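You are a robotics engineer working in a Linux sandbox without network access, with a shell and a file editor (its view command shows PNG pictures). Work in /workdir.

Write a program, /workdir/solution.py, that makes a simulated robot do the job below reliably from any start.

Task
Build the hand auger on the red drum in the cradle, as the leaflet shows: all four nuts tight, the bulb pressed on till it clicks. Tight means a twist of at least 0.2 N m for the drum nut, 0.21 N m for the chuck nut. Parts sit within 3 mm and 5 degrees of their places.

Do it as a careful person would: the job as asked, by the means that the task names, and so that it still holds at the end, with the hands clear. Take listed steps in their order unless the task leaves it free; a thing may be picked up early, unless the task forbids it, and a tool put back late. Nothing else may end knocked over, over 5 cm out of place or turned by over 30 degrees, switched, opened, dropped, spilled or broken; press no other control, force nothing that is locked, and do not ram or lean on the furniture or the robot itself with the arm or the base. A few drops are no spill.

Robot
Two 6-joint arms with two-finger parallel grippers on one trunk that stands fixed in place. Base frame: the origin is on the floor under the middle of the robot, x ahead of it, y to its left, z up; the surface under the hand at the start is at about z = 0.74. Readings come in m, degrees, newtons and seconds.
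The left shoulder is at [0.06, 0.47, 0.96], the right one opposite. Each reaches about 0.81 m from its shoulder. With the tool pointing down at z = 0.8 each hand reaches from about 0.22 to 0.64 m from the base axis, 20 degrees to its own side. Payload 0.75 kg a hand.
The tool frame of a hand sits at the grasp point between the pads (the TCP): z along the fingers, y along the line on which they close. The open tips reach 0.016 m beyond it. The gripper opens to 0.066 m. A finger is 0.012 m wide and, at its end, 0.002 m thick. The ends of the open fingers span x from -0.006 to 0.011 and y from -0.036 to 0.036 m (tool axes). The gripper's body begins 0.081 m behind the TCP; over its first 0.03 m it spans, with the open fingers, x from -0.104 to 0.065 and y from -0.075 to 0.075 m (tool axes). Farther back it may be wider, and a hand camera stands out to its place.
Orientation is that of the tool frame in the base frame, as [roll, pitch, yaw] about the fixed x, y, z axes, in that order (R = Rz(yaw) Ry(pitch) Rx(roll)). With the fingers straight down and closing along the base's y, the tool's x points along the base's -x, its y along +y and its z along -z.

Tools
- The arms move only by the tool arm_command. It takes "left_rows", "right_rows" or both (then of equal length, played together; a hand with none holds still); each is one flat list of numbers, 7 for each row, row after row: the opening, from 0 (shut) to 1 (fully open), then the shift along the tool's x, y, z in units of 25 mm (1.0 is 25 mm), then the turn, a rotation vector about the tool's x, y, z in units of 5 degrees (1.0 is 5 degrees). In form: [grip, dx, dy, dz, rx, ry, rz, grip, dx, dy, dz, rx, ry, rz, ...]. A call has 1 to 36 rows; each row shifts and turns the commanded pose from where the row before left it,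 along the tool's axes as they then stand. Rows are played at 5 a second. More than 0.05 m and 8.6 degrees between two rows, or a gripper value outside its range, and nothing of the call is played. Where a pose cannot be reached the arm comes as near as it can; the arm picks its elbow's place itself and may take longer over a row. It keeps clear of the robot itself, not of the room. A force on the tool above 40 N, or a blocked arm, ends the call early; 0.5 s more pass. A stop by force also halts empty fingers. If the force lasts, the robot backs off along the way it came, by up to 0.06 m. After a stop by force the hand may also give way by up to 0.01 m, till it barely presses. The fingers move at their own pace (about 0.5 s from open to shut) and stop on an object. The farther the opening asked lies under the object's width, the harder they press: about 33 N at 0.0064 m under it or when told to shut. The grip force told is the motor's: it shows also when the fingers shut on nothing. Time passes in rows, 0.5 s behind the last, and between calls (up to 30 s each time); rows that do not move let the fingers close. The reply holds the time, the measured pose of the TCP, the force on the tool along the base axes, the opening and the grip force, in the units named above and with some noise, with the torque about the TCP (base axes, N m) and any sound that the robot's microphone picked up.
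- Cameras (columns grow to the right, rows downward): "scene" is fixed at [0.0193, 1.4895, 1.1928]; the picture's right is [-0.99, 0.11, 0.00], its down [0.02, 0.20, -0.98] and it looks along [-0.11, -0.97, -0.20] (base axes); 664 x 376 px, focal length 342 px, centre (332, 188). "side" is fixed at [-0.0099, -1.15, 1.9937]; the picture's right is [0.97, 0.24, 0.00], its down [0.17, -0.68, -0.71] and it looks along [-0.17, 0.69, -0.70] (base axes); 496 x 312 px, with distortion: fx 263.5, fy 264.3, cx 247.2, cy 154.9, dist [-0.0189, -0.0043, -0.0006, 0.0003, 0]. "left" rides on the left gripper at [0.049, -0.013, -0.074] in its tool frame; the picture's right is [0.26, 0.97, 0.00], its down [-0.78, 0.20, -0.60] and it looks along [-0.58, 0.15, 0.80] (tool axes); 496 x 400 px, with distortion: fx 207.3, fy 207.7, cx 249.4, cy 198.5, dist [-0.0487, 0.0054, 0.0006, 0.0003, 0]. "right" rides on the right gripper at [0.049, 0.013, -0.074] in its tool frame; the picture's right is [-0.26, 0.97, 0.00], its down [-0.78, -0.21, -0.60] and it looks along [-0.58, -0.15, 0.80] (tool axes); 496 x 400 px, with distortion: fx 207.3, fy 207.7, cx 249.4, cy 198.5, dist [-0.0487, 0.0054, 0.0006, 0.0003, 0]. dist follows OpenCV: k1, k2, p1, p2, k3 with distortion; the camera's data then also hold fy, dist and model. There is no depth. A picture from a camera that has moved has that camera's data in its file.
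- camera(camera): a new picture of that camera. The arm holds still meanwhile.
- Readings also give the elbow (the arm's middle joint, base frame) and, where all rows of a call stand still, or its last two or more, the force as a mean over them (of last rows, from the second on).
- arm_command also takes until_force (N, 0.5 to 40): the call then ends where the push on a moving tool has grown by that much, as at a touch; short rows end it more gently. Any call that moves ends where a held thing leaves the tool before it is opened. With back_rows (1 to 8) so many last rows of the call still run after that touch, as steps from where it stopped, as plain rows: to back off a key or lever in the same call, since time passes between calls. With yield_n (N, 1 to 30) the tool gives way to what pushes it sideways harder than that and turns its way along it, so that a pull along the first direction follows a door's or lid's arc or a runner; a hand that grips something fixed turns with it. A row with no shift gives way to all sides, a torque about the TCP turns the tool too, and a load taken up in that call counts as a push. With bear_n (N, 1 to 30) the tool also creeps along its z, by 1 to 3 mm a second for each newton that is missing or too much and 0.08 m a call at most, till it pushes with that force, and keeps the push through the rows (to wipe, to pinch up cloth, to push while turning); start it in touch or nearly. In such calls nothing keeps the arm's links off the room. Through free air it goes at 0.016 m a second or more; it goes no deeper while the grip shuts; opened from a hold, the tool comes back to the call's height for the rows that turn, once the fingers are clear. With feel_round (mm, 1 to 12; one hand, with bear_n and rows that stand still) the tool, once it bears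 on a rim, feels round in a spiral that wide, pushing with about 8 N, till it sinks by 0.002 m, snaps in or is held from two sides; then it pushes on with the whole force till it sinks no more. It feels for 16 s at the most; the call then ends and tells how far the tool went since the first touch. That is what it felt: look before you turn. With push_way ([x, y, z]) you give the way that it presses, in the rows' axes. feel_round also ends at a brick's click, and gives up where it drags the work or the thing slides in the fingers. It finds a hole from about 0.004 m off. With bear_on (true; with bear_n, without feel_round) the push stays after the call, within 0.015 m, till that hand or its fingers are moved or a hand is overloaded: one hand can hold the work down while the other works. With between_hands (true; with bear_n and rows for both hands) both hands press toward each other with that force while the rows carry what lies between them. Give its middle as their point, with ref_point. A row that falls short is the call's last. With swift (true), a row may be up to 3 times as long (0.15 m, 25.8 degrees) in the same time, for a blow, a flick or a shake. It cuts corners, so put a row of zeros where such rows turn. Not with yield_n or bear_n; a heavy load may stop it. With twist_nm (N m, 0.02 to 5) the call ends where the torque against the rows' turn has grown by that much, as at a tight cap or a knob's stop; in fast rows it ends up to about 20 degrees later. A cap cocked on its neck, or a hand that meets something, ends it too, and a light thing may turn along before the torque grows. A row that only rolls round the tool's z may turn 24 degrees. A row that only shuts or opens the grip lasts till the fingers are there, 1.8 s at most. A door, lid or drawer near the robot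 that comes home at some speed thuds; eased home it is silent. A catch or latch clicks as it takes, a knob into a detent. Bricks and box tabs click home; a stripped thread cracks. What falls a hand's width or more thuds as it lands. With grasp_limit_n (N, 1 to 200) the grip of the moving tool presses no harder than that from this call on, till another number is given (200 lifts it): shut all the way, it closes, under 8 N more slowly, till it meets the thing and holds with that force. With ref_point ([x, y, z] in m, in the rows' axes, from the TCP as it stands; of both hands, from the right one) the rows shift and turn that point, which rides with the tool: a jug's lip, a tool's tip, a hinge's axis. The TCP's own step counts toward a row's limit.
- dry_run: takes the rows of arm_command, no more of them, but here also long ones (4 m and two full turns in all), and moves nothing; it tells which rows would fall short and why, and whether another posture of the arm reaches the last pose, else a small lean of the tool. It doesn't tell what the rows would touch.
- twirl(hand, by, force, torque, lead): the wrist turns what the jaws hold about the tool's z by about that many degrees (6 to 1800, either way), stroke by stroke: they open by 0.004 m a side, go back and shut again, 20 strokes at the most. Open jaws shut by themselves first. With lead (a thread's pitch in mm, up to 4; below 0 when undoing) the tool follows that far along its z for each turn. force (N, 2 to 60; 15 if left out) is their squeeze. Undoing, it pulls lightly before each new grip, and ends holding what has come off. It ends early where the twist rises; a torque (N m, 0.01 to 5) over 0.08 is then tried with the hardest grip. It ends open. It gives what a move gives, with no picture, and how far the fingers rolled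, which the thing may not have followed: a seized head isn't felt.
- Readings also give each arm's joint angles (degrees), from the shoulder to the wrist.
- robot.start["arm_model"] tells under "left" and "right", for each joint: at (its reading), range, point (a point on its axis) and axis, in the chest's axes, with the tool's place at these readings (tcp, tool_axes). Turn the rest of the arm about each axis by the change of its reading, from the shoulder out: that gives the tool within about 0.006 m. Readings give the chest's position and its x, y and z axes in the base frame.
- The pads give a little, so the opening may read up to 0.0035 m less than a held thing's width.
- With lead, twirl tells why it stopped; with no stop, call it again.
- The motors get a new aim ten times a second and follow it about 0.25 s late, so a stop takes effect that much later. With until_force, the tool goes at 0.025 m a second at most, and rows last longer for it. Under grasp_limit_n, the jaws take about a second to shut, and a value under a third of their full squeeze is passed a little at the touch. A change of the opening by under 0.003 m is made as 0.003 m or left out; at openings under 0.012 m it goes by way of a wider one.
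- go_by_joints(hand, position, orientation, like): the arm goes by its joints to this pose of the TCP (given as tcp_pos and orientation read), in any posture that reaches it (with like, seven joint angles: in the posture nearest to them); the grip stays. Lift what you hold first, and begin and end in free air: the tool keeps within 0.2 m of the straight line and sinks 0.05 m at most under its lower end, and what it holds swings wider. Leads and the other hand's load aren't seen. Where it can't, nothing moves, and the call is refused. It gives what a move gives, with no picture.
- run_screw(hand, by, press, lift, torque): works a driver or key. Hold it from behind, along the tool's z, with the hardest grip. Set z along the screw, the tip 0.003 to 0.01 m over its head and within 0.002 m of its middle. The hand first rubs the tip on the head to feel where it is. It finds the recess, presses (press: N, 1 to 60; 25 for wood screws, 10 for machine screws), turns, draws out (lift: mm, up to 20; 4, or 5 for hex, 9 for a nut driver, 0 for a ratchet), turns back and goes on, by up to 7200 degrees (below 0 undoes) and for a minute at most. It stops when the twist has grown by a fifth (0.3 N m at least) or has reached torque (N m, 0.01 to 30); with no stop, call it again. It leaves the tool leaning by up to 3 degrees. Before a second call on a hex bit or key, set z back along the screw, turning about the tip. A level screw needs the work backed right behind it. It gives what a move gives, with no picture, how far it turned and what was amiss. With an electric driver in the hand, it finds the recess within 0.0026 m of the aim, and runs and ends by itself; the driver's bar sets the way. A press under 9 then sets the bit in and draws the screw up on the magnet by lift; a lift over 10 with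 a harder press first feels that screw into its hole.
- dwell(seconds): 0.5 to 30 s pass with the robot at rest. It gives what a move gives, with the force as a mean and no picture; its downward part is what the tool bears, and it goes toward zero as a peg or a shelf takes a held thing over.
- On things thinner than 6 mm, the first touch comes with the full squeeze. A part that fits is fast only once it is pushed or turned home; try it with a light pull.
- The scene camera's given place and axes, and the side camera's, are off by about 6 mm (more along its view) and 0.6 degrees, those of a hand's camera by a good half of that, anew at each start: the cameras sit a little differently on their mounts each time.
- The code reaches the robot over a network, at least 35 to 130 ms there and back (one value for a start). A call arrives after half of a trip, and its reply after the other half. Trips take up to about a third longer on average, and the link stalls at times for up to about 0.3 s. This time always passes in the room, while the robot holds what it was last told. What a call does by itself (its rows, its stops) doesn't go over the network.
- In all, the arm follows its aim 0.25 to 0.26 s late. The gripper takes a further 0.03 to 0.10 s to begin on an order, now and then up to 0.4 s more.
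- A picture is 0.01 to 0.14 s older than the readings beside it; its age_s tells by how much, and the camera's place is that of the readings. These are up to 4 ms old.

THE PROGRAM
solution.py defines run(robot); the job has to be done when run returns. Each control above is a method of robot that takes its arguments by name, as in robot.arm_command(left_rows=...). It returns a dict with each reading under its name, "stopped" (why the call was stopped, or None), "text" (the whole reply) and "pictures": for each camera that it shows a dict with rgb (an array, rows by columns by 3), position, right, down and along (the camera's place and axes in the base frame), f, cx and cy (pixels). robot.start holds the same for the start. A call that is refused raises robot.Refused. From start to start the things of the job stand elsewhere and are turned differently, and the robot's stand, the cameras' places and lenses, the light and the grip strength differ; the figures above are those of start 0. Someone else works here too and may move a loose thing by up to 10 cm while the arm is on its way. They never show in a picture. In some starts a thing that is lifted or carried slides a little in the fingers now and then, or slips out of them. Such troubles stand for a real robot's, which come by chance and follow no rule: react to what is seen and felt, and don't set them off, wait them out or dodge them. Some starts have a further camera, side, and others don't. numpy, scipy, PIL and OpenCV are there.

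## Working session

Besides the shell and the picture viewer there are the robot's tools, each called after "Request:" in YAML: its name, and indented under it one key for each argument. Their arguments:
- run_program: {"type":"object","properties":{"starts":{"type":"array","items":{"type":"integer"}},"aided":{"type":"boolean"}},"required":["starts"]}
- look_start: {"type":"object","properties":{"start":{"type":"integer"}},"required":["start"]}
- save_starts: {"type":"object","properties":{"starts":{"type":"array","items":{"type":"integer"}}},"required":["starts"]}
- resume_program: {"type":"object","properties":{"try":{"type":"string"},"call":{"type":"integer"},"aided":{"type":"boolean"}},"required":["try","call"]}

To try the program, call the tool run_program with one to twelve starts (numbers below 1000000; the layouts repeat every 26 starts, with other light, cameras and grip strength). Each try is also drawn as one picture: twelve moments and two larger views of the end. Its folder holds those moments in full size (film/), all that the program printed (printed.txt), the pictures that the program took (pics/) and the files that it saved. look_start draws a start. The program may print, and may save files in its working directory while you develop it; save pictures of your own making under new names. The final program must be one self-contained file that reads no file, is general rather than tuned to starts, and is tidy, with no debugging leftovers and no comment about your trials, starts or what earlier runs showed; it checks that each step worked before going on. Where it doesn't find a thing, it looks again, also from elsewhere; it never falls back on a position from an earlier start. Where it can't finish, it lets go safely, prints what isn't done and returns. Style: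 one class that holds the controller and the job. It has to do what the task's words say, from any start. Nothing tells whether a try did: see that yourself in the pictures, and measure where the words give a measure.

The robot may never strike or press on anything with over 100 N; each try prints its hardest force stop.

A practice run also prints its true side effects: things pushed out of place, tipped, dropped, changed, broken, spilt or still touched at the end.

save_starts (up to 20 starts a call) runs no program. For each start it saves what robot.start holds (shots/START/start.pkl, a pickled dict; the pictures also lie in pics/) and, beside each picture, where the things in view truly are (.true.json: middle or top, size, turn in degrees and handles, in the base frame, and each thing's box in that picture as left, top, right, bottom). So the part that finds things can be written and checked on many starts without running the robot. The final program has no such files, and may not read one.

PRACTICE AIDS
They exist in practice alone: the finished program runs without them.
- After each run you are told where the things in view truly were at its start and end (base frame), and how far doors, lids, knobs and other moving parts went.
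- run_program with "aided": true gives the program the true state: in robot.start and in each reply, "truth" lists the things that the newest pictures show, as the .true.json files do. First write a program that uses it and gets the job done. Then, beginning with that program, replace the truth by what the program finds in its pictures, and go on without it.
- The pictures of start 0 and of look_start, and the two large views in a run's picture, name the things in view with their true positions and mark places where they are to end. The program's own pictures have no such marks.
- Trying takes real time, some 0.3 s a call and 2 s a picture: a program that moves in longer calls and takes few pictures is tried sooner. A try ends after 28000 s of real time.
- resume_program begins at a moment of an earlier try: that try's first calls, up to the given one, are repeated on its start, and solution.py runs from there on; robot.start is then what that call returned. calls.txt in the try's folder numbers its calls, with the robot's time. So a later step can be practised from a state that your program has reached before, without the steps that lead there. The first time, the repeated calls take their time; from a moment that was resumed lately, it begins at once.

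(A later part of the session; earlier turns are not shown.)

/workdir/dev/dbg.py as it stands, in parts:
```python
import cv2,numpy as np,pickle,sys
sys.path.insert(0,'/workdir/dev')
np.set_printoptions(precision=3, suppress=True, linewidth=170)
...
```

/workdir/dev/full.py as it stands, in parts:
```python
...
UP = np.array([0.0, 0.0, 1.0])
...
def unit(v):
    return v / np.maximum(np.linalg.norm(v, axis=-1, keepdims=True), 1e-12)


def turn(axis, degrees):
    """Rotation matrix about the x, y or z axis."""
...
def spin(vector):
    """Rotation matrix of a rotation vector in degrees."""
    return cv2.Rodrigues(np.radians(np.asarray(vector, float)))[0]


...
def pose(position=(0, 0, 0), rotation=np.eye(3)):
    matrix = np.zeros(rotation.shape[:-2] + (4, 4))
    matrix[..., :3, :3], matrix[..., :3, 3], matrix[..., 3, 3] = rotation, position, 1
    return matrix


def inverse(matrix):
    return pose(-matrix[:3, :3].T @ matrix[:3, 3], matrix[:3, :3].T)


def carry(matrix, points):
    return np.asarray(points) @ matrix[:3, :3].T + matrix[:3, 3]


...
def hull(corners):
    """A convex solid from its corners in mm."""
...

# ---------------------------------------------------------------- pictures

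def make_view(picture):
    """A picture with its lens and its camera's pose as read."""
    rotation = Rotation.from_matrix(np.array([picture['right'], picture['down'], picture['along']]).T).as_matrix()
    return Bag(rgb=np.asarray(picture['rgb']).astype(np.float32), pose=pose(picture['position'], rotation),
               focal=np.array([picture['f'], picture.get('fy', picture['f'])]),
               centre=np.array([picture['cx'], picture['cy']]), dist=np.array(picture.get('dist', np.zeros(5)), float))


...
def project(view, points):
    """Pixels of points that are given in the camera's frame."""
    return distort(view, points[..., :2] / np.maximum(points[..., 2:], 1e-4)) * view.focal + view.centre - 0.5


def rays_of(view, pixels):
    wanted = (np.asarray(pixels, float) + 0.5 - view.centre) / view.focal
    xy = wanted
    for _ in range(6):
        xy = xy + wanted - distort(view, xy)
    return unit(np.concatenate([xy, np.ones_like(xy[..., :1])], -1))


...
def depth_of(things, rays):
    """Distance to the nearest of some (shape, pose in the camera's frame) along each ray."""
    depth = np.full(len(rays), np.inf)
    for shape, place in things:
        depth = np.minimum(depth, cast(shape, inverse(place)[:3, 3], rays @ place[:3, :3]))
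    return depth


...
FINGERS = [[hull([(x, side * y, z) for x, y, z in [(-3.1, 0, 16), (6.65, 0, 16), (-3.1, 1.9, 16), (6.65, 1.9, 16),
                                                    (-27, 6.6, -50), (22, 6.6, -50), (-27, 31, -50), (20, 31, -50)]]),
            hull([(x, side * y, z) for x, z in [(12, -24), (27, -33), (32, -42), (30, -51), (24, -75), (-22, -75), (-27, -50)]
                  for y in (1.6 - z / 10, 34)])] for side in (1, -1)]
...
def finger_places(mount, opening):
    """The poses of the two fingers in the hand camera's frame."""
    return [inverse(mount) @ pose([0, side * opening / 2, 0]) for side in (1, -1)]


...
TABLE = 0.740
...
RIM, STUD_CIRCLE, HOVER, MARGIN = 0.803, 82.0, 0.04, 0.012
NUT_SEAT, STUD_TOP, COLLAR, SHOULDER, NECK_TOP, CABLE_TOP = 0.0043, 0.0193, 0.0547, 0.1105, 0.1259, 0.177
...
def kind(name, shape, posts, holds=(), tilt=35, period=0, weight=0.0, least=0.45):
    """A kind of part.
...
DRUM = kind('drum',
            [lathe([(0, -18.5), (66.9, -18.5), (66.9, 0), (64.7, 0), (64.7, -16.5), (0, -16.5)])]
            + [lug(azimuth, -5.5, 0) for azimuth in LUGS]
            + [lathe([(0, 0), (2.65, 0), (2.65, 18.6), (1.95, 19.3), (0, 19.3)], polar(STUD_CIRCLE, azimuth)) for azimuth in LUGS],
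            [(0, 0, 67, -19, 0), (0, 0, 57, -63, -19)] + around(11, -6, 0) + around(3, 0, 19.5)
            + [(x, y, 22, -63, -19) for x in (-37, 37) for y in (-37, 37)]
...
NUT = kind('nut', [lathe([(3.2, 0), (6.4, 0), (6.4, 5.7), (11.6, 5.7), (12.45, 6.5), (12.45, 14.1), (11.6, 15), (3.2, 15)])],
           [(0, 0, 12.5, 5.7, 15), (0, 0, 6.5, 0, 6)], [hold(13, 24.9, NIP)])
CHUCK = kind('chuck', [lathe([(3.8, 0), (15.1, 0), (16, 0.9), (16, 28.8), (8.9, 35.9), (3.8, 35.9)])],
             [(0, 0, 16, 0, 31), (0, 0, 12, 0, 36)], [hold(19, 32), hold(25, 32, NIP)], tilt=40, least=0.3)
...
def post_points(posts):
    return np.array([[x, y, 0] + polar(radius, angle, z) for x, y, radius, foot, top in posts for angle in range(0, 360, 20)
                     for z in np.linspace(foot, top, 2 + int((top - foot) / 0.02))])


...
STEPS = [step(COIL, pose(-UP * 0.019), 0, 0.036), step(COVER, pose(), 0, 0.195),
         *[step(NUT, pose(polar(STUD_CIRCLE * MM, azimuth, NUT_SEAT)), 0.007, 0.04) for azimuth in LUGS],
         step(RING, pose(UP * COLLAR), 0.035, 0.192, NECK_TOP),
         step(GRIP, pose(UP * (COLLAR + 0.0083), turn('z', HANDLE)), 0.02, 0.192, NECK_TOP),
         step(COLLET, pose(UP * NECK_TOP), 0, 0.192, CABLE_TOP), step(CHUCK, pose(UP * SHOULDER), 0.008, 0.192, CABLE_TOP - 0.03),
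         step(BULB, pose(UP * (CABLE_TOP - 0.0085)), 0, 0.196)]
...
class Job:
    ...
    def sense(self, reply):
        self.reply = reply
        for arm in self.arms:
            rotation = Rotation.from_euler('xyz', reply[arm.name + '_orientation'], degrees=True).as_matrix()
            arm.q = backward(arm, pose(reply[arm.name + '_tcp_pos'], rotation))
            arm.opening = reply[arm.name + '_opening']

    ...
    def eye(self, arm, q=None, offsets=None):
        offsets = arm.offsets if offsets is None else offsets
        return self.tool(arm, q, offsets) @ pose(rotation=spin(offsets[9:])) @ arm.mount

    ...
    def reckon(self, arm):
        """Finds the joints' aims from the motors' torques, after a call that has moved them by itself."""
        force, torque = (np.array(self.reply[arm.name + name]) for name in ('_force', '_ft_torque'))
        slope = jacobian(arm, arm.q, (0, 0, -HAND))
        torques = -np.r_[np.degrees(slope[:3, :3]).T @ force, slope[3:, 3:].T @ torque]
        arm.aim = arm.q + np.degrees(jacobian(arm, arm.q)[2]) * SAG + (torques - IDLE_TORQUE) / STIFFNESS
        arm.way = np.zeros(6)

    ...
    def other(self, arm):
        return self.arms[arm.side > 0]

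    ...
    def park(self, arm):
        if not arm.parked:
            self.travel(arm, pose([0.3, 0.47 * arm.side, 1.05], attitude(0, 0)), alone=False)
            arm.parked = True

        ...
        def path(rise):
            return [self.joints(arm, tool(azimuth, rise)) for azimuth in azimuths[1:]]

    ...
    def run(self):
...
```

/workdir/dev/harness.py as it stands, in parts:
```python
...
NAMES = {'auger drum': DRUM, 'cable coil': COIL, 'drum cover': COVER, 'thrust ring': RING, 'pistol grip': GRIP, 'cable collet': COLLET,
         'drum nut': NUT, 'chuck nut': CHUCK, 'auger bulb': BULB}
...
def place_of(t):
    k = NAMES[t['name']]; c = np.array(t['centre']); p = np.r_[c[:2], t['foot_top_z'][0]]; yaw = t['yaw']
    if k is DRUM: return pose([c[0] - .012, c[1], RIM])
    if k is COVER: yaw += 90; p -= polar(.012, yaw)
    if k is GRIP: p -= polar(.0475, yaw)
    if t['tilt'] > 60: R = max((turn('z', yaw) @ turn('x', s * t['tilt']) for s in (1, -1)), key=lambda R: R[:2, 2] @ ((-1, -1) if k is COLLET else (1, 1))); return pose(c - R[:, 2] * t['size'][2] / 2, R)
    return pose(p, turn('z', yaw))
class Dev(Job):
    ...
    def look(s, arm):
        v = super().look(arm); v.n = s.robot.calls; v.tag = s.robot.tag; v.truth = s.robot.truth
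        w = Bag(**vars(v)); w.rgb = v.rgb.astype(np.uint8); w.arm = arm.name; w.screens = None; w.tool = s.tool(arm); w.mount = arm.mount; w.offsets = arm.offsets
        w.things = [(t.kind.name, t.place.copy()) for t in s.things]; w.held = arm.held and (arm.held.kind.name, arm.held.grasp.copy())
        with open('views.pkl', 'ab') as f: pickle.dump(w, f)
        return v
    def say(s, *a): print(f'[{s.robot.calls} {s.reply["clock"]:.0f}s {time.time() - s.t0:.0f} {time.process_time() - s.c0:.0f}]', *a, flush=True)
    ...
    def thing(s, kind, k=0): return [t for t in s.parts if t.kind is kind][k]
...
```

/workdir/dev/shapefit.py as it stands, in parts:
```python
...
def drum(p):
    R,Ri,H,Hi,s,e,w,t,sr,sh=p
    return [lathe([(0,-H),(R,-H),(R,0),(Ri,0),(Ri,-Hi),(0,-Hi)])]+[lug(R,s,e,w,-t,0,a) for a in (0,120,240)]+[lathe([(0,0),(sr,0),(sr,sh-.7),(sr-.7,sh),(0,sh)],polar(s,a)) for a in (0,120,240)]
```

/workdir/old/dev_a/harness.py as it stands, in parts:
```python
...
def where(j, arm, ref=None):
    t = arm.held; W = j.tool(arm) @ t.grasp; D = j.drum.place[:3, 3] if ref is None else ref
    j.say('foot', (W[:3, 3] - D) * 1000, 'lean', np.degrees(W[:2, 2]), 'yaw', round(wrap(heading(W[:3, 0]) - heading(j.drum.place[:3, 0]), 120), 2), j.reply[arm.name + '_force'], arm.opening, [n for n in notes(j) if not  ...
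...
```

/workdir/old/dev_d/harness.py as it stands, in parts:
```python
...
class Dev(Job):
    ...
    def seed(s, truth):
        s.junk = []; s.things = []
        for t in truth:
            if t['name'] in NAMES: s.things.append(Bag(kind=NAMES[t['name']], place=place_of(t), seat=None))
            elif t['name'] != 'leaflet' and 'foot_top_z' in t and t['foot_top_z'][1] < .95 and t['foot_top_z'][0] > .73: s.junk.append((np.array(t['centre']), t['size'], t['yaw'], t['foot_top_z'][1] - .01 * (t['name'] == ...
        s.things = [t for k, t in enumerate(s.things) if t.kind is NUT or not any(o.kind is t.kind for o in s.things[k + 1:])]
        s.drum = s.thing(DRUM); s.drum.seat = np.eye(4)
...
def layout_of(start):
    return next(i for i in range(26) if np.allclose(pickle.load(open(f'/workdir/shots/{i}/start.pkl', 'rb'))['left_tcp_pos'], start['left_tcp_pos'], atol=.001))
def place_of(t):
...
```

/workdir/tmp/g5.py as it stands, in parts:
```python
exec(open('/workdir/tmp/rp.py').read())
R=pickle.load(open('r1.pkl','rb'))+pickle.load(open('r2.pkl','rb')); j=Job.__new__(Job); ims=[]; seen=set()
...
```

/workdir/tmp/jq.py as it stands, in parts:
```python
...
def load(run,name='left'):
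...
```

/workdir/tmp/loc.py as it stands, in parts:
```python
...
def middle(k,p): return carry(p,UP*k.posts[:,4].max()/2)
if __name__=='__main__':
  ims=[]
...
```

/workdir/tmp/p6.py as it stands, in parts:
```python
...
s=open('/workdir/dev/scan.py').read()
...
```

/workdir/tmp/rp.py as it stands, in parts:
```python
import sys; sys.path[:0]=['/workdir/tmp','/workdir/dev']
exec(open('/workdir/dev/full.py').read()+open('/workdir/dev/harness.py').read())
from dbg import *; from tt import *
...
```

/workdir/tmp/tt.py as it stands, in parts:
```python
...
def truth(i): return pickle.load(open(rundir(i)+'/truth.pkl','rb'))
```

```bash
cd /workdir/tmp; cat > mock.py <<'E'
import sys; sys.path[:0]=['/workdir/tmp','/workdir/dev']
exec(open('/workdir/dev/full.py').read()+open('/workdir/dev/harness.py').read())
from dbg import sheet, overlay; from tt import *
COL={'drum':(170,35,30),'cover':(170,35,30),'coil':(45,45,45),'grip':(45,45,45),'nut':(55,55,55),'collet':(190,150,50),'ring':(215,205,215),'chuck':(215,205,215),'bulb':(215,205,215)}
class Mock:
    class Refused(Exception): pass
    def __init__(s,i):
        s.start=pickle.load(open(f'/workdir/shots/{i}/start.pkl','rb')); s.r=dict(s.start); T=truth(i); s.pic=s.start['pictures']
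        s.w=[Bag(kind=NAMES[t['name']],place=place_of(t),by=None,on=False,turn=0) for t in T if t['name'] in NAMES]
        s.w=[t for k,t in enumerate(s.w) if t.kind is NUT or not any(o.kind is t.kind for o in s.w[k+1:])]; s.drum=next(t for t in s.w if t.kind is DRUM)
        s.junk=[[hull([(np.array(t['centre'])+turn('z',t['yaw'])@(np.array(t['size'])*[x,y,0]/2))*[1,1,0]*1000+[0,0,z*1000] for x in(-1,1) for y in(-1,1) for z in (.74,t['foot_top_z'][1]-.01*(t['name']=='auger parts board'))])] for t in T if t['name']=='auger parts board']
        s.T={n:pose(s.start[n+'_tcp_pos'],Rotation.from_euler('xyz',s.start[n+'_orientation'],degrees=True).as_matrix()) for n in('left','right')}
        s.mount={n:inverse(s.T[n])@make_view(s.pic[n]).pose for n in s.T}; s.op={n:.066 for n in s.T}; s.clock=0; s.rays={}; s.nut=None
    def reply(s):
        r=dict(s.r,clock=s.clock,text='',pictures={})
        for n,T in s.T.items():
            r[n+'_tcp_pos']=T[:3,3].tolist(); r[n+'_orientation']=Rotation.from_matrix(T[:3,:3]).as_euler('xyz',degrees=True).tolist(); r[n+'_opening']=round(s.op[n],4)
            r[n+'_ft_torque']=[0,0,.3*(s.nut is not None and s.op[n]<.033 and (s.nut.kind is NUT or s.nut.turn>60))]
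            if 'press' in s.j.robot.tag: r['text']='snap'
        return r
    def arm_command(s,left_rows=None,right_rows=None,**k):
        n='left' if left_rows else 'right'; rows=np.reshape(left_rows or right_rows,(-1,7)); assert np.isfinite(rows).all() and len(rows)<=36
        assert (np.linalg.norm(rows[:,1:4],axis=1)<2).all() and (np.linalg.norm(rows[:,4:],axis=1)<1.72).all()
        for g,*d in rows:
            s.T[n]=s.T[n]@pose(np.array(d[:3])*.025,spin(np.array(d[3:])*5)); held=next((t for t in s.w if t.by==n),None); s.clock+=.2
            if held: held.place=s.T[n]@held.grasp
            if g>0:
                s.op[n]=g*.066; s.nut=None
                if held:
                    held.by=None; rel=inverse(s.drum.place)@held.place; st=min((x for x in STEPS if x.kind is held.kind),key=lambda x:np.linalg.norm((x.seat-rel)[:2,3]))
                    if np.linalg.norm((st.seat-rel)[:2,3])<.006:
                        held.on=True; held.place=s.drum.place@pose(st.seat[:3,3]+UP*{'nut':.0055,'chuck':.006,'bulb':.0025}.get(held.kind.name,0),rel[:3,:3]); held.seat=st.seat
                    else: held.place=pose(UP*(TABLE-carry(held.place,post_points(held.kind.posts))[:,2].min()))@held.place
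            elif not held and s.op[n]>0 and not s.nut:
                s.op[n]=0; tag=s.j.robot.tag
                for t in s.w:
                    if t.on:
                        if ('fasten' in tag and t.kind is NUT or 'screw' in tag and t.kind is CHUCK) and np.linalg.norm((s.T[n]-t.place)[:3,3])<.028: s.nut=t; s.op[n]=t.kind.width-.001
                        continue
                    for way in t.kind.holds:
                        if np.linalg.norm(carry(t.place,way.tools[...,:3,3]+way.tools[...,:3,:3]@way.pad)-carry(s.T[n],way.pad),axis=-1).min()<.003 and any(getattr(p,'hold',0) is way for p in s.j.parts): t.by=n; t.grasp=inverse(s.T[n])@t.place; s.op[n]=way.width-.001
            if s.nut: s.nut.turn+=1; s.nut.place[2,3]=s.drum.place[2,3]+s.nut.seat[2,3]
        s.clock+=.7; return s.reply()
    def camera(s,camera):
        n=camera; v=make_view(s.pic[n]); v.pose=s.T[n]@s.mount[n]; s.clock+=.3
        if n not in s.rays: s.rays[n]=rays_of(v,np.stack(np.meshgrid(np.arange(496),np.arange(400)),-1))
        R=s.rays[n]; W=R@v.pose[:3,:3].T; D=(TABLE-v.pose[2,3])/np.minimum(W[...,2],-1e-6); F=v.pose[:3,3]+W*D[...,None]
        im=np.where(((F[...,0]>.22)&(F[...,0]<.9)&(F[...,1]<.6)&(F[...,1]>-.8))[...,None],[135.,150,138],[150.,130,120]); eye=inverse(v.pose)
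        items=[(t.kind.shape,eye@t.place,COL[t.kind.name],post_points(t.kind.posts)) for t in s.w]+[(f,p,(60,60,60),f[0].points) for f,p in zip(FINGERS,finger_places(s.mount[n],s.op[n]))]+[(b,eye,(150,105,70),b[0].points) for b in s.junk]
        for shape,p,c,pts in items:
            P=carry(p,pts); P=P[P[:,2]>.3*np.linalg.norm(P,axis=1)]
            if not len(P): continue
            q=project(v,P); lo=np.clip(q.min(0)-8,0,[496,400]).astype(int); hi=np.clip(q.max(0)+8,0,[496,400]).astype(int)
            if (hi-lo).min()<3: continue
            w=slice(lo[1],hi[1]),slice(lo[0],hi[0]); d=depth_of([(shape,p)],R[w].reshape(-1,3)).reshape(R[w].shape[:2]); m=d<D[w]
            X=W[w]*np.where(np.isfinite(d),d,9)[...,None]; N=unit(np.cross(np.gradient(X,axis=0),np.gradient(X,axis=1))*1e8)
            im[w][m]=(np.array(c)*(.7+.4*abs(N@unit(np.array([.3,.2,1]))))[...,None])[m]; D[w][m]=d[m]
        r=s.reply(); r['pictures']={n:dict(s.pic[n],rgb=np.clip(cv2.GaussianBlur(im,(0,0),.7)+np.random.randn(400,496,3),0,255).astype(np.uint8),position=v.pose[:3,3],right=v.pose[:3,0],down=v.pose[:3,1],along=v.pose[:3,2])}; return r
class M(Dev):
    lead=staticmethod(lambda *a,**k: np.zeros(6))
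    def reckon(s,arm): arm.aim=arm.q; arm.way=np.zeros(6)
    def gauge_camera(s,arm): s.park(s.other(arm))
    def world(s,thing): return min((t for t in s.robot.robot.w if t.kind is thing.kind),key=lambda t:np.linalg.norm((t.place-thing.place)[:3,3]))
    def roll_nut(s,thing): super().roll_nut(thing); s.world(thing).place[2,3]=RIM+NUT_SEAT
    def view_work(s,thing):
        if 'swing' in s.robot.tag: s.world(thing).place=thing.place.copy()
        return super().view_work(thing)
    def mark(s,name): s.say('MARK',name)
if __name__=='__main__':
  for i in map(int,sys.argv[1:]):
    os.makedirs(f'/workdir/tmp/mock{i}',exist_ok=True); os.chdir(f'/workdir/tmp/mock{i}'); open('views.pkl','w'); out=sys.stdout; sys.stdout=open('out.txt','w',buffering=1)
    r=Mock(i); j=M(r); r.j=j
    try: j.run()
    except Exception: traceback.print_exc(file=sys.stdout)
    sys.stdout=out; print(i,'steps',j.count,'clock',round(r.clock),[l[:200] for l in open('out.txt') if 'TROUBLE' in l or 'Error' in l or 'recover ' in l][:4],flush=True)
E
(timeout 550 python3 mock.py 0 & timeout 550 python3 mock.py 8; wait); cut -c1-220 mock0/out.txt | head -70
```

```text
8 steps 14 clock 1171 ["[583 1131s 200 195] TROUBLE there is no way to grip the collet ['slide_on', 'present', 'fetch', 'plan', 'plan']\n", '[583 1131s 200 195] recover  [None, None]\n', "[590 1148s 202 197] TROUBLE there is no way to grip the collet ['slide_on', 'present', 'fetch', 'plan', 'plan']\n", '[590 1148s 202 197] recover  [None, None]\n']
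0 steps 19 clock 1477 ['[749 1463s 226 228] recover  [None, None]\n']
[0 0s 0 0] ===== 00prepare
[27 38s 11 11] drum  (array([526.3,  99.2, 803. ]), np.float64(0.13)) 2
[27 38s 39 39] locate 12 coil 0.93  | cover 0.93  | nut 0.89  | nut 0.87  | nut 0.87  | ring 0.94  | grip 0.93  | collet 0.97  | chuck 0.93  | bulb 0.91 
[56 96s 80 79] locate 12 coil 0.93  | cover 0.93  | nut 0.89  | nut 0.87  | nut 0.87  | ring 0.95  | grip 0.93  | collet 0.98  | chuck 0.96  | bulb 0.95 
[56 96s 80 79] MARK 00
[56 96s 80 79] ===== 01gather
[56 96s 85 84] MARK 01
[56 96s 85 84] ===== 02seat_coil coil
[60 104s 86 85] find coil moved [-0. -0. -0.] 0.93 
[60 104s 87 86] plan coil [625. 358. 740.] left cost 0.01 hold 0 tilt 25 az -10 direct
[62 108s 87 86]   confirm True [ 0.2  0.  -0.2] [0.95] 
[64 110s 88 87]   confirm True [-0.1 -0.   0.2] [0.95 0.94] 
[68 114s 88 87]   grasp [-0. -0.  0.] [ 0.  0. -0.] 0.93 open 0.0042 0.1 lean [-0.  -0.1] 
[70 119s 88 88]   grasp [-0. -0.  0.] [-0.  0.  0.] 0.93 open 0.0042 0.1 lean [ 0. -0.] 
[70 119s 88 88]   bring az -40 q [-38.  32.  54.  -1.  69.   2.] turned -30
[72 121s 89 88]   grasp [ 0. -0.  0.] [-0. -0.  0.] 0.93 open 0.0042 0.1 lean [-0.  0.] 
[76 128s 89 88]   lower [ 0.  -0.  -0.1] -> [-0.  0. -0.] foot z -23.0 F [0.1, -0.4, 0.2]
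[81 134s 89 89]   inspect [-0. -0. -0.] [-0.  0.  0.] cable [ 0.1 -0.1] [0.93 1.   0.86] seat -19.0 None
[81 134s 89 89] MARK 02
[81 134s 89 89] ===== 03gather
[81 134s 94 93] MARK 03
[81 134s 94 93] ===== 04seat_cover cover
[85 144s 103 101] find cover moved [ 0. -0. -0.] 0.95 
[85 144s 104 102] plan cover [411. 305. 740.] left cost 0.58 hold 0 tilt 35 az 110 direct
[87 149s 104 103]   confirm True [-0.1 -0.2  0.2] [0.94] 
[89 151s 105 104]   confirm True [-0.  0. -0.] [0.94 0.93] 
[93 156s 105 104]   grasp [ 0. -0. -0.] [ 0.  -0.   0.1] 0.93 open 0.0232 0.1 lean [ 0. -0.] 
[96 165s 106 105]   grasp [-0.  0.  0.] [0. 0. 0.] 0.92 open 0.0232 0.1 lean [ 0. -0.] 
[96 165s 106 105]   bring az -40 q [-38.  26.  53.  -1.  67.   2.] turned -120
[99 172s 107 106]   grasp [ 0. -0. -0.] [ 0. -0. -0.] 0.92 open 0.0232 0.1 lean [0. 0.] 
[101 172s 110 108]   inspect [-0.1 -0.2 -0.1] [-0.  0. -0.] cable [0.1 0. ] part [-0.  0.  0.] [-0.  0.  0.] wit [-0.1 -0.  -0.1] [0.   0.   0.92 0.71 0.88 0.95]
[114 194s 110 108]   lower [ 0.  -0.  -0.6] -> [-0.  0.  0.] foot z 74.9 F [0.1, -0.4, 0.2]
[117 199s 110 108]   lower [ 0.  -0.  -0.6] -> [-0.  0.  0.] foot z 34.9 F [0.1, -0.4, 0.2]
[119 200s 111 109]   grasp [-0.  0. -0.] [ 0.  0. -0.] 0.91 open 0.0232 0.1 lean [ 0. -0.] 
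[121 200s 114 112]   inspect [ 0.  -0.   0.1] [-0.   0.   0.1] cable [-0.   0.1] part [-0.  0.  0.] [0. 0. 0.] wit [0.1 0.2 0. ] [0.   1.   0.92 0.92 1.   0.85]
[125 207s 114 112]   lower [ 0.  -0.  -0.2] -> [0. 0. 0.] foot z 10.6 F [0.1, -0.4, 0.2]
[127 210s 114 112]   lower [ 0.  -0.  -0.2] -> [-0.  0.  0.] foot z -3.9 F [0.1, -0.4, 0.2]
[133 225s 115 113]   inspect [-0.  -0.1 -0. ] [-0. -0. -0.] cable [0.  0.1] [0.92 1.   0.8 ] seat 0.1 None
[133 225s 115 113] MARK 04
[133 225s 115 113] ===== 05start_nut nut
[138 237s 116 115] find nut moved [-0.  0.  0.] 0.92 
[138 237s 118 116] plan nut [321. -46. 740.] left cost 2.1 hold 0 tilt 40 az -145 direct
[141 248s 118 117]   confirm True [ 0.2 -0.1  0.3] [0.9] 
[143 251s 119 117]   confirm True [-0.1 -0.  -0.1] [0.89 0.87] 
[147 255s 119 118]   grasp [-0.1  0.1  0.2] [ 0.  -0.2 -0. ] 0.77 open 0.0239 0.1 lean [0.2 0.1] 
[149 263s 121 119]   grasp [ 0. -0. -0.] [-0. -0.  0.] 0.69 open 0.0239 0.1 lean [-0.  0.] 
[149 263s 121 119]   bring az -80 q [-24.  56.  45. -38.  60.  69.] turned 65
[151 264s 123 121]   grasp [ 0.   0.  -0.1] [ 0.1  0.1 -0.1] 0.68 open 0.0239 0.1 lean [ 0.1 -0. ] 
[152 264s 124 122]   inspect [-0.  -0.3 -0.1] [0.  0.  0.1] cable [0. 0.] part [ 0. -0. -0.] [ 0.  0. -0.] [0.87 0.   0.69]
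[156 272s 124 122]   lower [ 0.  -0.  -0.2] -> [ 0. -0.  0.] foot z 7.2 F [0.1, -0.4, 0.2]
[161 281s 125 124]   inspect [-0.1 -0.   0. ] [0.  0.1 0.1] cable [ 0.1 -0.1] [0.92 1.   0.9 ] seat 10.0 None
[161 281s 126 124]   plan roll left [49.99 48.    1.  ]
[164 291s 127 125]   inspect [-0.1 -0.1  0.1] [ 0. -0.  0.] cable [0. 0.] [1. 0. 0.] seat 9.8 None
[187 377s 127 125]   lags [[ 0.  0.  0.  0.  0.  0.  0.  0.  0.  0.  0.  0.  0.  0.  0.  0.]
 [ 0.  0.  0.  0.  0.  0.  0.  0.  0.  0.  0. -0. -0. -0. -0. -0.]]
[189 380s 127 125] MARK 05
[189 380s 127 125] ===== 06start_nut nut
[194 395s 129 127] find nut moved [ 0.  0. -0.] 0.92 
[194 395s 131 129] plan nut [ 530. -211.  740.] right cost 3.07 hold 0 tilt 35 az 130 ('via', array([280.,   0., 740.]), array([0., 0., 1.]))
[196 398s 132 130]   confirm True [ 0.  -0.1  0.1] [0.89] 
[198 401s 132 130]   confirm True [-0.   0.  -0.1] [0.89 0.88] 
[202 405s 133 131]   grasp [-0.1 -0.1  0.3] [ 0.1  0.3 -0. ] 0.78 open 0.0239 0.1 lean [-0.2  0.2] 
[204 411s 133 131]   grasp [ 0.   0.  -0.1] [-0.  -0.1  0. ] 0.78 open 0.0239 0.1 lean [0.1 0. ] 
[204 411s 133 131]   bring az -185 q [  54.   59.   50.   29.   91. -126.] turned 45
[208 418s 133 131]   lower [ 0.  0. -0.] -> [ 0. -0. -0.] foot z -70.1 F [0.1, 0.2, 0.8]
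[216 438s 135 133] find nut moved [ 0. -0.  0.] 0.91 
[216 438s 137 134] plan nut [280.  -0. 740.] left cost 0.56 hold 0 tilt 35 az -175 direct
[218 444s 137 135]   confirm True [ 0.1 -0.2  0. ] [0.89] 
[220 446s 138 135]   confirm True [-0.2 -0.  -0.2] [0.89 0.87] 
[224 451s 138 135]   grasp [-0.  -0.   0.1] [-0.  -0.1  0. ] 0.76 open 0.0239 0.1 lean [0.2 0.1] 
```

```bash
cd /workdir; cp -r dev old/dev_e; cd tmp; (nohup nice -n 19 python3 mock.py 1 4 25 10 12 7 14 > mock_a.txt 2>&1 &) ; grep -n "collet\|recover\|=====" mock8/out.txt | cut -c1-250 | head -40
```

```text
1:[0 0s 0 0] ===== 00prepare
3:[27 37s 40 39] locate 12 coil 0.93  | cover 0.94  | nut 0.89  | nut 0.89  | nut 0.85  | ring 0.90  | grip 0.93  | collet 0.78 up90  | chuck 0.97  | bulb 0.98 
4:[57 98s 86 84] locate 12 coil 0.93  | cover 0.94  | nut 0.89  | nut 0.89  | nut 0.86  | ring 0.91  | grip 0.93  | collet 0.78  | chuck 0.97  | bulb 0.98 
6:[57 98s 86 84] ===== 01gather
8:[57 98s 90 88] ===== 02seat_coil coil
20:[82 136s 96 94] ===== 03gather
22:[82 136s 99 97] ===== 04seat_cover cover
40:[135 231s 118 116] ===== 05start_nut nut
57:[190 383s 130 128] ===== 06start_nut nut
74:[246 535s 140 138] ===== 07start_nut nut
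91:[302 689s 150 147] ===== 08fasten_nut nut
101:[350 750s 155 152] ===== 09fasten_nut nut
111:[398 813s 159 156] ===== 10fasten_nut nut
121:[446 873s 163 160] ===== 11slide_on ring
135:[478 932s 171 167] ===== 12slide_on grip
149:[513 1002s 186 182] ===== 13swing_handle grip
152:[515 1003s 187 183] ===== 14slide_on collet
153:[520 1017s 188 184] find collet moved [ 0.  0. -1.] 0.61 
154:[520 1017s 189 185] plan collet [ 439. -256.  742.] right cost 1.82 hold 0 tilt 50 az 90 direct
159:[541 1055s 191 188] find collet moved [0. 1. 1.] 0.6 
160:[541 1055s 192 188] plan collet [ 439. -253.  742.] right cost 1.94 hold 0 tilt 50 az 90 direct
165:[562 1093s 195 191] find collet moved [-1.  1.  1.] 0.56 
166:[562 1093s 196 192] plan collet [ 437. -250.  742.] right cost 2.21 hold 0 tilt 50 az 90 direct
171:[583 1131s 199 195] find collet moved [-1.  1.  1.] 0.5 
172:[583 1131s 200 195] TROUBLE there is no way to grip the collet ['slide_on', 'present', 'fetch', 'plan', 'plan']
173:[583 1131s 200 195] recover  [None, None]
174:[590 1148s 202 197] find collet moved [ 0. -0.  0.] 0.52 
175:[590 1148s 202 197] TROUBLE there is no way to grip the collet ['slide_on', 'present', 'fetch', 'plan', 'plan']
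176:[590 1148s 202 197] recover  [None, None]
177:[597 1164s 203 199] find collet moved [ 1. -0.  0.] 0.51 
178:[597 1164s 204 199] TROUBLE there is no way to grip the collet ['slide_on', 'present', 'fetch', 'plan', 'plan']
179:Stopped: there is no way to grip the collet. Not done: put the collet on; put the chuck nut on; tighten the chuck nut; put the bulb on; press the bulb home
180:[597 1164s 204 199] recover  [None, None]
```

Request:
run_program:
  starts: [6,26,28,29,35,39]
  aided: true

```text
start 6: the program ran to its end; ended at 1945 s after 952 calls; force stops 0; side effects: none; picture: runs/048_start6/film.png
truly, at the start (base frame, m): cable coil middle [0.581, 0.463, 0.838], turned 112.0 degrees; drum cover middle [0.371, 0.411, 0.804], turned -60.0 degrees; thrust ring middle [0.62, 0.252, 0.744], turned 119.0 degrees; pistol grip middle [0.553, -0.077, 0.763], turned -94.0 degrees; cable collet middle [0.288, 0.107, 0.747], turned -163.0 degrees; drum nut middle [0.303, 0.19, 0.747], turned -123.0 degrees; drum nut middle [0.363, 0.156, 0.747], turned -84.0 degrees; chuck nut middle [0.393, -0.144, 0.758], turned -160.0 degrees; auger bulb middle [0.48, 0.053, 0.763], turned 84.0 degrees; auger parts board middle [0.35, -0.015, 0.749], turned -90.0 degrees; thick washer middle [0.357, -0.219, 0.758], turned -90.0 degrees; short sleeve middle [0.417, -0.219, 0.762], turned -90.0 degrees; auger drum middle [0.488, 0.2, 0.787], turned -90.0 degrees; thick washer middle [0.357, -0.273, 0.758], turned -90.0 degrees; short sleeve middle [0.417, -0.273, 0.762], turned -90.0 degrees; sleeve board middle [0.385, -0.3, 0.751], turned -90.0 degrees
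truly, at the end (base frame, m): cable coil middle [0.475, 0.199, 0.882], turned 80.0 degrees; drum cover middle [0.47, 0.211, 0.866], turned 28.0 degrees; thrust ring middle [0.476, 0.199, 0.862], turned -102.0 degrees; pistol grip middle [0.455, 0.157, 0.889], turned -116.0 degrees; drum nut middle [0.431, 0.129, 0.814], turned -167.0 degrees; drum nut middle [0.558, 0.197, 0.814], turned 55.0 degrees; chuck nut middle [0.475, 0.2, 0.932], turned -178.0 degrees; auger bulb middle [0.475, 0.199, 0.993], turned 17.0 degrees; thumb nut middle [0.357, -0.381, 0.756], turned -90.0 degrees; long sleeve middle [0.417, -0.381, 0.766], turned -90.0 degrees; thumb nut middle [0.357, -0.327, 0.756], turned -90.0 degrees; long sleeve middle [0.417, -0.327, 0.766], turned -90.0 degrees; cooling fan middle [0.305, -0.65, 0.746], turned -90.0 degrees; thick washer middle [0.357, -0.273, 0.758], turned -90.0 degrees; sleeve board middle [0.385, -0.3, 0.751], turned -90.0 degrees; short sleeve middle [0.417, -0.273, 0.762], turned -90.0 degrees
truly, parts that move: light switch rocker turns from -7 (shut) to 7 (open) degrees: 7 at the start, 7 to 7 on the way, 7 at the end
steps done 19

start 26: the program ran to its end; ended at 2006 s after 1024 calls; force stops 0; side effects: none; picture: runs/048_start26/film.png
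truly, at the start (base frame, m): cable coil middle [0.625, 0.358, 0.838], turned -96.0 degrees; drum cover middle [0.421, 0.311, 0.804], turned -60.0 degrees; thrust ring middle [0.614, 0.204, 0.744], turned 58.0 degrees; pistol grip middle [0.591, -0.092, 0.763], turned 2.0 degrees; cable collet middle [0.393, 0.027, 0.747], turned 149.0 degrees; drum nut middle [0.321, -0.046, 0.747], turned -125.0 degrees; drum nut middle [0.661, -0.163, 0.747], turned 102.0 degrees; drum nut middle [0.53, -0.211, 0.747], turned -40.0 degrees; chuck nut middle [0.319, -0.193, 0.758], turned 10.0 degrees; auger bulb middle [0.413, -0.236, 0.763], turned 11.0 degrees; auger parts board middle [0.4, -0.115, 0.749], turned -90.0 degrees; auger drum middle [0.537, 0.1, 0.787], turned -90.0 degrees; thick washer middle [0.407, -0.373, 0.758], turned -90.0 degrees
truly, at the end (base frame, m): cable coil middle [0.525, 0.099, 0.882], turned -128.0 degrees; drum cover middle [0.518, 0.089, 0.866], turned 148.0 degrees; thrust ring middle [0.524, 0.099, 0.862], turned 111.0 degrees; pistol grip middle [0.506, 0.055, 0.889], turned -112.0 degrees; drum nut middle [0.481, 0.029, 0.814], turned 73.0 degrees; drum nut middle [0.608, 0.097, 0.814], turned -27.0 degrees; drum nut middle [0.486, 0.173, 0.814], turned 132.0 degrees; chuck nut middle [0.524, 0.099, 0.932], turned -11.0 degrees; auger bulb middle [0.525, 0.099, 0.993], turned -98.0 degrees; thumb nut middle [0.407, -0.481, 0.756], turned -90.0 degrees; thumb nut middle [0.407, -0.427, 0.756], turned -90.0 degrees; thick washer middle [0.407, -0.373, 0.758], turned -90.0 degrees; long sleeve middle [0.467, -0.481, 0.766], turned -90.0 degrees; long sleeve middle [0.467, -0.427, 0.766], turned -90.0 degrees; sleeve board middle [0.435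, -0.4, 0.751], turned -90.0 degrees; thick washer middle [0.407, -0.319, 0.758], turned -90.0 degrees
truly, parts that move: light switch rocker turns from -7 (shut) to 7 (open) degrees: 7 at the start, 7 to 7 on the way, 7 at the end
steps done 19

start 28: the program ran to its end; ended at 2525 s after 1173 calls; force stops 0; side effects: none; picture: runs/048_start28/film.png
truly, at the start (base frame, m): cable coil middle [0.64, 0.359, 0.838], turned 94.0 degrees; drum cover middle [0.421, 0.311, 0.804], turned -60.0 degrees; thrust ring middle [0.393, 0.12, 0.744], turned 162.0 degrees; pistol grip middle [0.537, -0.121, 0.763], turned -138.0 degrees; cable collet middle [0.356, 0.019, 0.747], turned 40.0 degrees; drum nut middle [0.405, 0.004, 0.747], turned 44.0 degrees; drum nut middle [0.402, 0.059, 0.747], turned -34.0 degrees; drum nut middle [0.457, -0.246, 0.747], turned 138.0 degrees; chuck nut middle [0.544, -0.257, 0.758], turned 112.0 degrees; auger bulb middle [0.361, -0.251, 0.763], turned -30.0 degrees; auger parts board middle [0.4, -0.115, 0.749], turned -90.0 degrees; thick washer middle [0.407, -0.319, 0.758], turned -90.0 degrees; auger drum middle [0.538, 0.1, 0.787], turned -90.0 degrees; short sleeve middle [0.467, -0.319, 0.762], turned -90.0 degrees; thick washer middle [0.407, -0.373, 0.758], turned -90.0 degrees; short sleeve middle [0.467, -0.373, 0.762], turned -90.0 degrees
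truly, at the end (base frame, m): cable coil middle [0.523, 0.1, 0.882], turned 66.0 degrees; drum cover middle [0.518, 0.11, 0.866], turned 28.0 degrees; thrust ring middle [0.524, 0.099, 0.862], turned 55.0 degrees; pistol grip middle [0.504, 0.056, 0.889], turned -116.0 degrees; drum nut middle [0.608, 0.097, 0.814], turned -77.0 degrees; drum nut middle [0.481, 0.029, 0.814], turned 10.0 degrees; chuck nut middle [0.524, 0.099, 0.932], turned 171.0 degrees; auger bulb middle [0.523, 0.1, 0.993], turned -159.0 degrees; thumb nut middle [0.407, -0.481, 0.756], turned -90.0 degrees; thumb nut middle [0.407, -0.427, 0.756], turned -90.0 degrees; thick washer middle [0.407, -0.373, 0.758], turned -90.0 degrees; long sleeve middle [0.467, -0.481, 0.766], turned -90.0 degrees; long sleeve middle [0.467, -0.427, 0.766], turned -90.0 degrees; sleeve board middle [0.435, -0.4, 0.751], turned -90.0 degrees; thick washer middle [0.407, -0.319, 0.758], turned -90.0 degrees; short sleeve middle [0.467, -0.373, 0.762], turned -90.0 degrees
truly, parts that move: light switch rocker turns from -7 (shut) to 7 (open) degrees: 7 at the start, 7 to 7 on the way, 7 at the end
steps done 19

start 29: the program ran to its end; ended at 1637 s after 742 calls; force stops 2, the hardest at 52 N; side effects: none; picture: runs/048_start29/film.png
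truly, at the start (base frame, m): cable coil middle [0.584, 0.179, 0.838], turned -95.0 degrees; drum cover middle [0.349, 0.229, 0.804], turned -7.0 degrees; thrust ring middle [0.615, -0.079, 0.744], turned -98.0 degrees; pistol grip middle [0.594, -0.179, 0.763], turned -11.0 degrees; cable collet middle [0.341, -0.048, 0.747], turned -5.0 degrees; drum nut middle [0.337, 0.066, 0.747], turned -15.0 degrees; drum nut middle [0.353, -0.2, 0.757], turned -98.0 degrees; drum nut middle [0.468, -0.32, 0.747], turned 159.0 degrees; chuck nut middle [0.485, -0.237, 0.758], turned 8.0 degrees; auger bulb middle [0.485, -0.149, 0.763], turned 144.0 degrees; auger drum middle [0.487, 0.0, 0.787], turned -90.0 degrees; auger parts board middle [0.328, -0.241, 0.749], turned -97.0 degrees; thick washer middle [0.357, -0.419, 0.758], turned -90.0 degrees; short sleeve middle [0.417, -0.419, 0.762], turned -90.0 degrees
truly, at the end (base frame, m): cable coil middle [0.475, -0.001, 0.882], turned -117.0 degrees; drum cover middle [0.469, -0.011, 0.866], turned 150.0 degrees; thrust ring middle [0.475, 0.0, 0.862], turned -93.0 degrees; pistol grip middle [0.516, 0.025, 0.889], turned 32.0 degrees; cable collet middle [0.341, -0.048, 0.747], turned -5.0 degrees; drum nut middle [0.558, 0.0, 0.814], turned -141.0 degrees; drum nut middle [0.433, 0.072, 0.814], turned -13.0 degrees; drum nut middle [0.433, -0.072, 0.814], turned -69.0 degrees; chuck nut middle [0.485, -0.237, 0.758], turned 8.0 degrees; auger bulb middle [0.485, -0.149, 0.763], turned 144.0 degrees; thick washer middle [0.357, -0.473, 0.758], turned -90.0 degrees; thick washer middle [0.357, -0.419, 0.758], turned -90.0 degrees; thumb nut middle [0.357, -0.527, 0.756], turned -90.0 degrees; short sleeve middle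 [0.417, -0.473, 0.762], turned -90.0 degrees; long sleeve middle [0.417, -0.527, 0.766], turned -90.0 degrees; short sleeve middle [0.417, -0.419, 0.762], turned -90.0 degrees
steps done 13

start 35: the program ran to its end; ended at 1790 s after 929 calls; force stops 0; side effects: none; picture: runs/048_start35/film.png
truly, at the start (base frame, m): cable coil middle [0.573, 0.382, 0.838], turned -103.0 degrees; drum cover middle [0.363, 0.388, 0.804], turned -102.0 degrees; thrust ring middle [0.503, 0.257, 0.744], turned 124.0 degrees; pistol grip middle [0.551, -0.071, 0.763], turned -146.0 degrees; cable collet middle [0.312, 0.201, 0.747], turned -32.0 degrees; drum nut middle [0.307, 0.138, 0.747], turned -27.0 degrees; drum nut middle [0.299, -0.044, 0.756], turned 102.0 degrees; drum nut middle [0.458, 0.04, 0.747], turned -178.0 degrees; chuck nut middle [0.325, 0.063, 0.758], turned 92.0 degrees; auger bulb middle [0.276, 0.085, 0.763], turned -133.0 degrees; auger parts board middle [0.349, -0.094, 0.749], turned -85.0 degrees; auger drum middle [0.487, 0.15, 0.787], turned -90.0 degrees; thick washer middle [0.357, -0.269, 0.758], turned -90.0 degrees; short sleeve middle [0.417, -0.269, 0.762], turned -90.0 degrees; thick washer middle [0.357, -0.323, 0.758], turned -90.0 degrees; short sleeve middle [0.417, -0.323, 0.762], turned -90.0 degrees
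truly, at the end (base frame, m): cable coil middle [0.474, 0.149, 0.882], turned -131.0 degrees; drum cover middle [0.469, 0.16, 0.866], turned 29.0 degrees; thrust ring middle [0.475, 0.149, 0.862], turned -48.0 degrees; pistol grip middle [0.453, 0.106, 0.889], turned -116.0 degrees; drum nut middle [0.436, 0.223, 0.814], turned 95.0 degrees; drum nut middle [0.432, 0.079, 0.814], turned -157.0 degrees; drum nut middle [0.558, 0.147, 0.814], turned 13.0 degrees; chuck nut middle [0.475, 0.149, 0.932], turned -103.0 degrees; auger bulb middle [0.474, 0.149, 0.993], turned 96.0 degrees; thumb nut middle [0.357, -0.431, 0.756], turned -90.0 degrees; long sleeve middle [0.417, -0.431, 0.766], turned -90.0 degrees; thumb nut middle [0.357, -0.377, 0.756], turned -90.0 degrees; long sleeve middle [0.417, -0.377, 0.766], turned -90.0 degrees; thick washer middle [0.357, -0.323, 0.758], turned -90.0 degrees; sleeve board middle [0.385, -0.35, 0.751], turned -90.0 degrees; short sleeve middle [0.417, -0.323, 0.762], turned -90.0 degrees
truly, parts that move: light switch rocker turns from -7 (shut) to 7 (open) degrees: 7 at the start, 7 to 7 on the way, 7 at the end
steps done 19

start 39: the program ran to its end; ended at 1815 s after 815 calls; force stops 0; side effects: none; picture: runs/048_start39/film.png
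truly, at the start (base frame, m): cable coil middle [0.579, 0.308, 0.838], turned 152.0 degrees; drum cover middle [0.357, 0.276, 0.804], turned -175.0 degrees; thrust ring middle [0.303, 0.036, 0.744], turned -62.0 degrees; pistol grip middle [0.623, -0.241, 0.763], turned 163.0 degrees; cable collet middle [0.369, 0.023, 0.747], turned 172.0 degrees; drum nut middle [0.464, -0.152, 0.756], turned -167.0 degrees; drum nut middle [0.498, -0.315, 0.747], turned -84.0 degrees; drum nut middle [0.602, -0.102, 0.747], turned 47.0 degrees; chuck nut middle [0.291, -0.266, 0.758], turned -160.0 degrees; auger bulb middle [0.307, -0.178, 0.763], turned -119.0 degrees; auger drum middle [0.488, 0.05, 0.787], turned -90.0 degrees; auger parts board middle [0.41, -0.172, 0.749], turned -87.0 degrees; thick washer middle [0.357, -0.369, 0.758], turned -90.0 degrees; short sleeve middle [0.417, -0.369, 0.762], turned -90.0 degrees; thick washer middle [0.357, -0.423, 0.758], turned -90.0 degrees; short sleeve middle [0.417, -0.423, 0.762], turned -90.0 degrees
truly, at the end (base frame, m): cable coil middle [0.475, 0.05, 0.882], turned 117.0 degrees; drum cover middle [0.488, 0.051, 0.866], turned -90.0 degrees; thrust ring middle [0.303, 0.036, 0.744], turned -62.0 degrees; pistol grip middle [0.623, -0.241, 0.763], turned 163.0 degrees; drum nut middle [0.434, -0.021, 0.814], turned -65.0 degrees; drum nut middle [0.558, 0.051, 0.814], turned -163.0 degrees; drum nut middle [0.434, 0.122, 0.814], turned 49.0 degrees; chuck nut middle [0.291, -0.266, 0.758], turned -160.0 degrees; auger bulb middle [0.307, -0.178, 0.763], turned -119.0 degrees; thumb nut middle [0.357, -0.477, 0.756], turned -90.0 degrees; thick washer middle [0.357, -0.423, 0.758], turned -90.0 degrees; thumb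 nut middle [0.357, -0.531, 0.756], turned -90.0 degrees; long sleeve middle [0.417, -0.477, 0.766], turned -90.0 degrees; long sleeve middle [0.417, -0.531, 0.766], turned -90.0 degrees; thick washer middle [0.357, -0.369, 0.758], turned -90.0 degrees; sleeve board middle [0.385, -0.45, 0.751], turned -90.0 degrees
truly, parts that move: light switch rocker turns from -7 (shut) to 7 (open) degrees: 7 at the start, 7 to 7 on the way, 7 at the end
steps done 10
```

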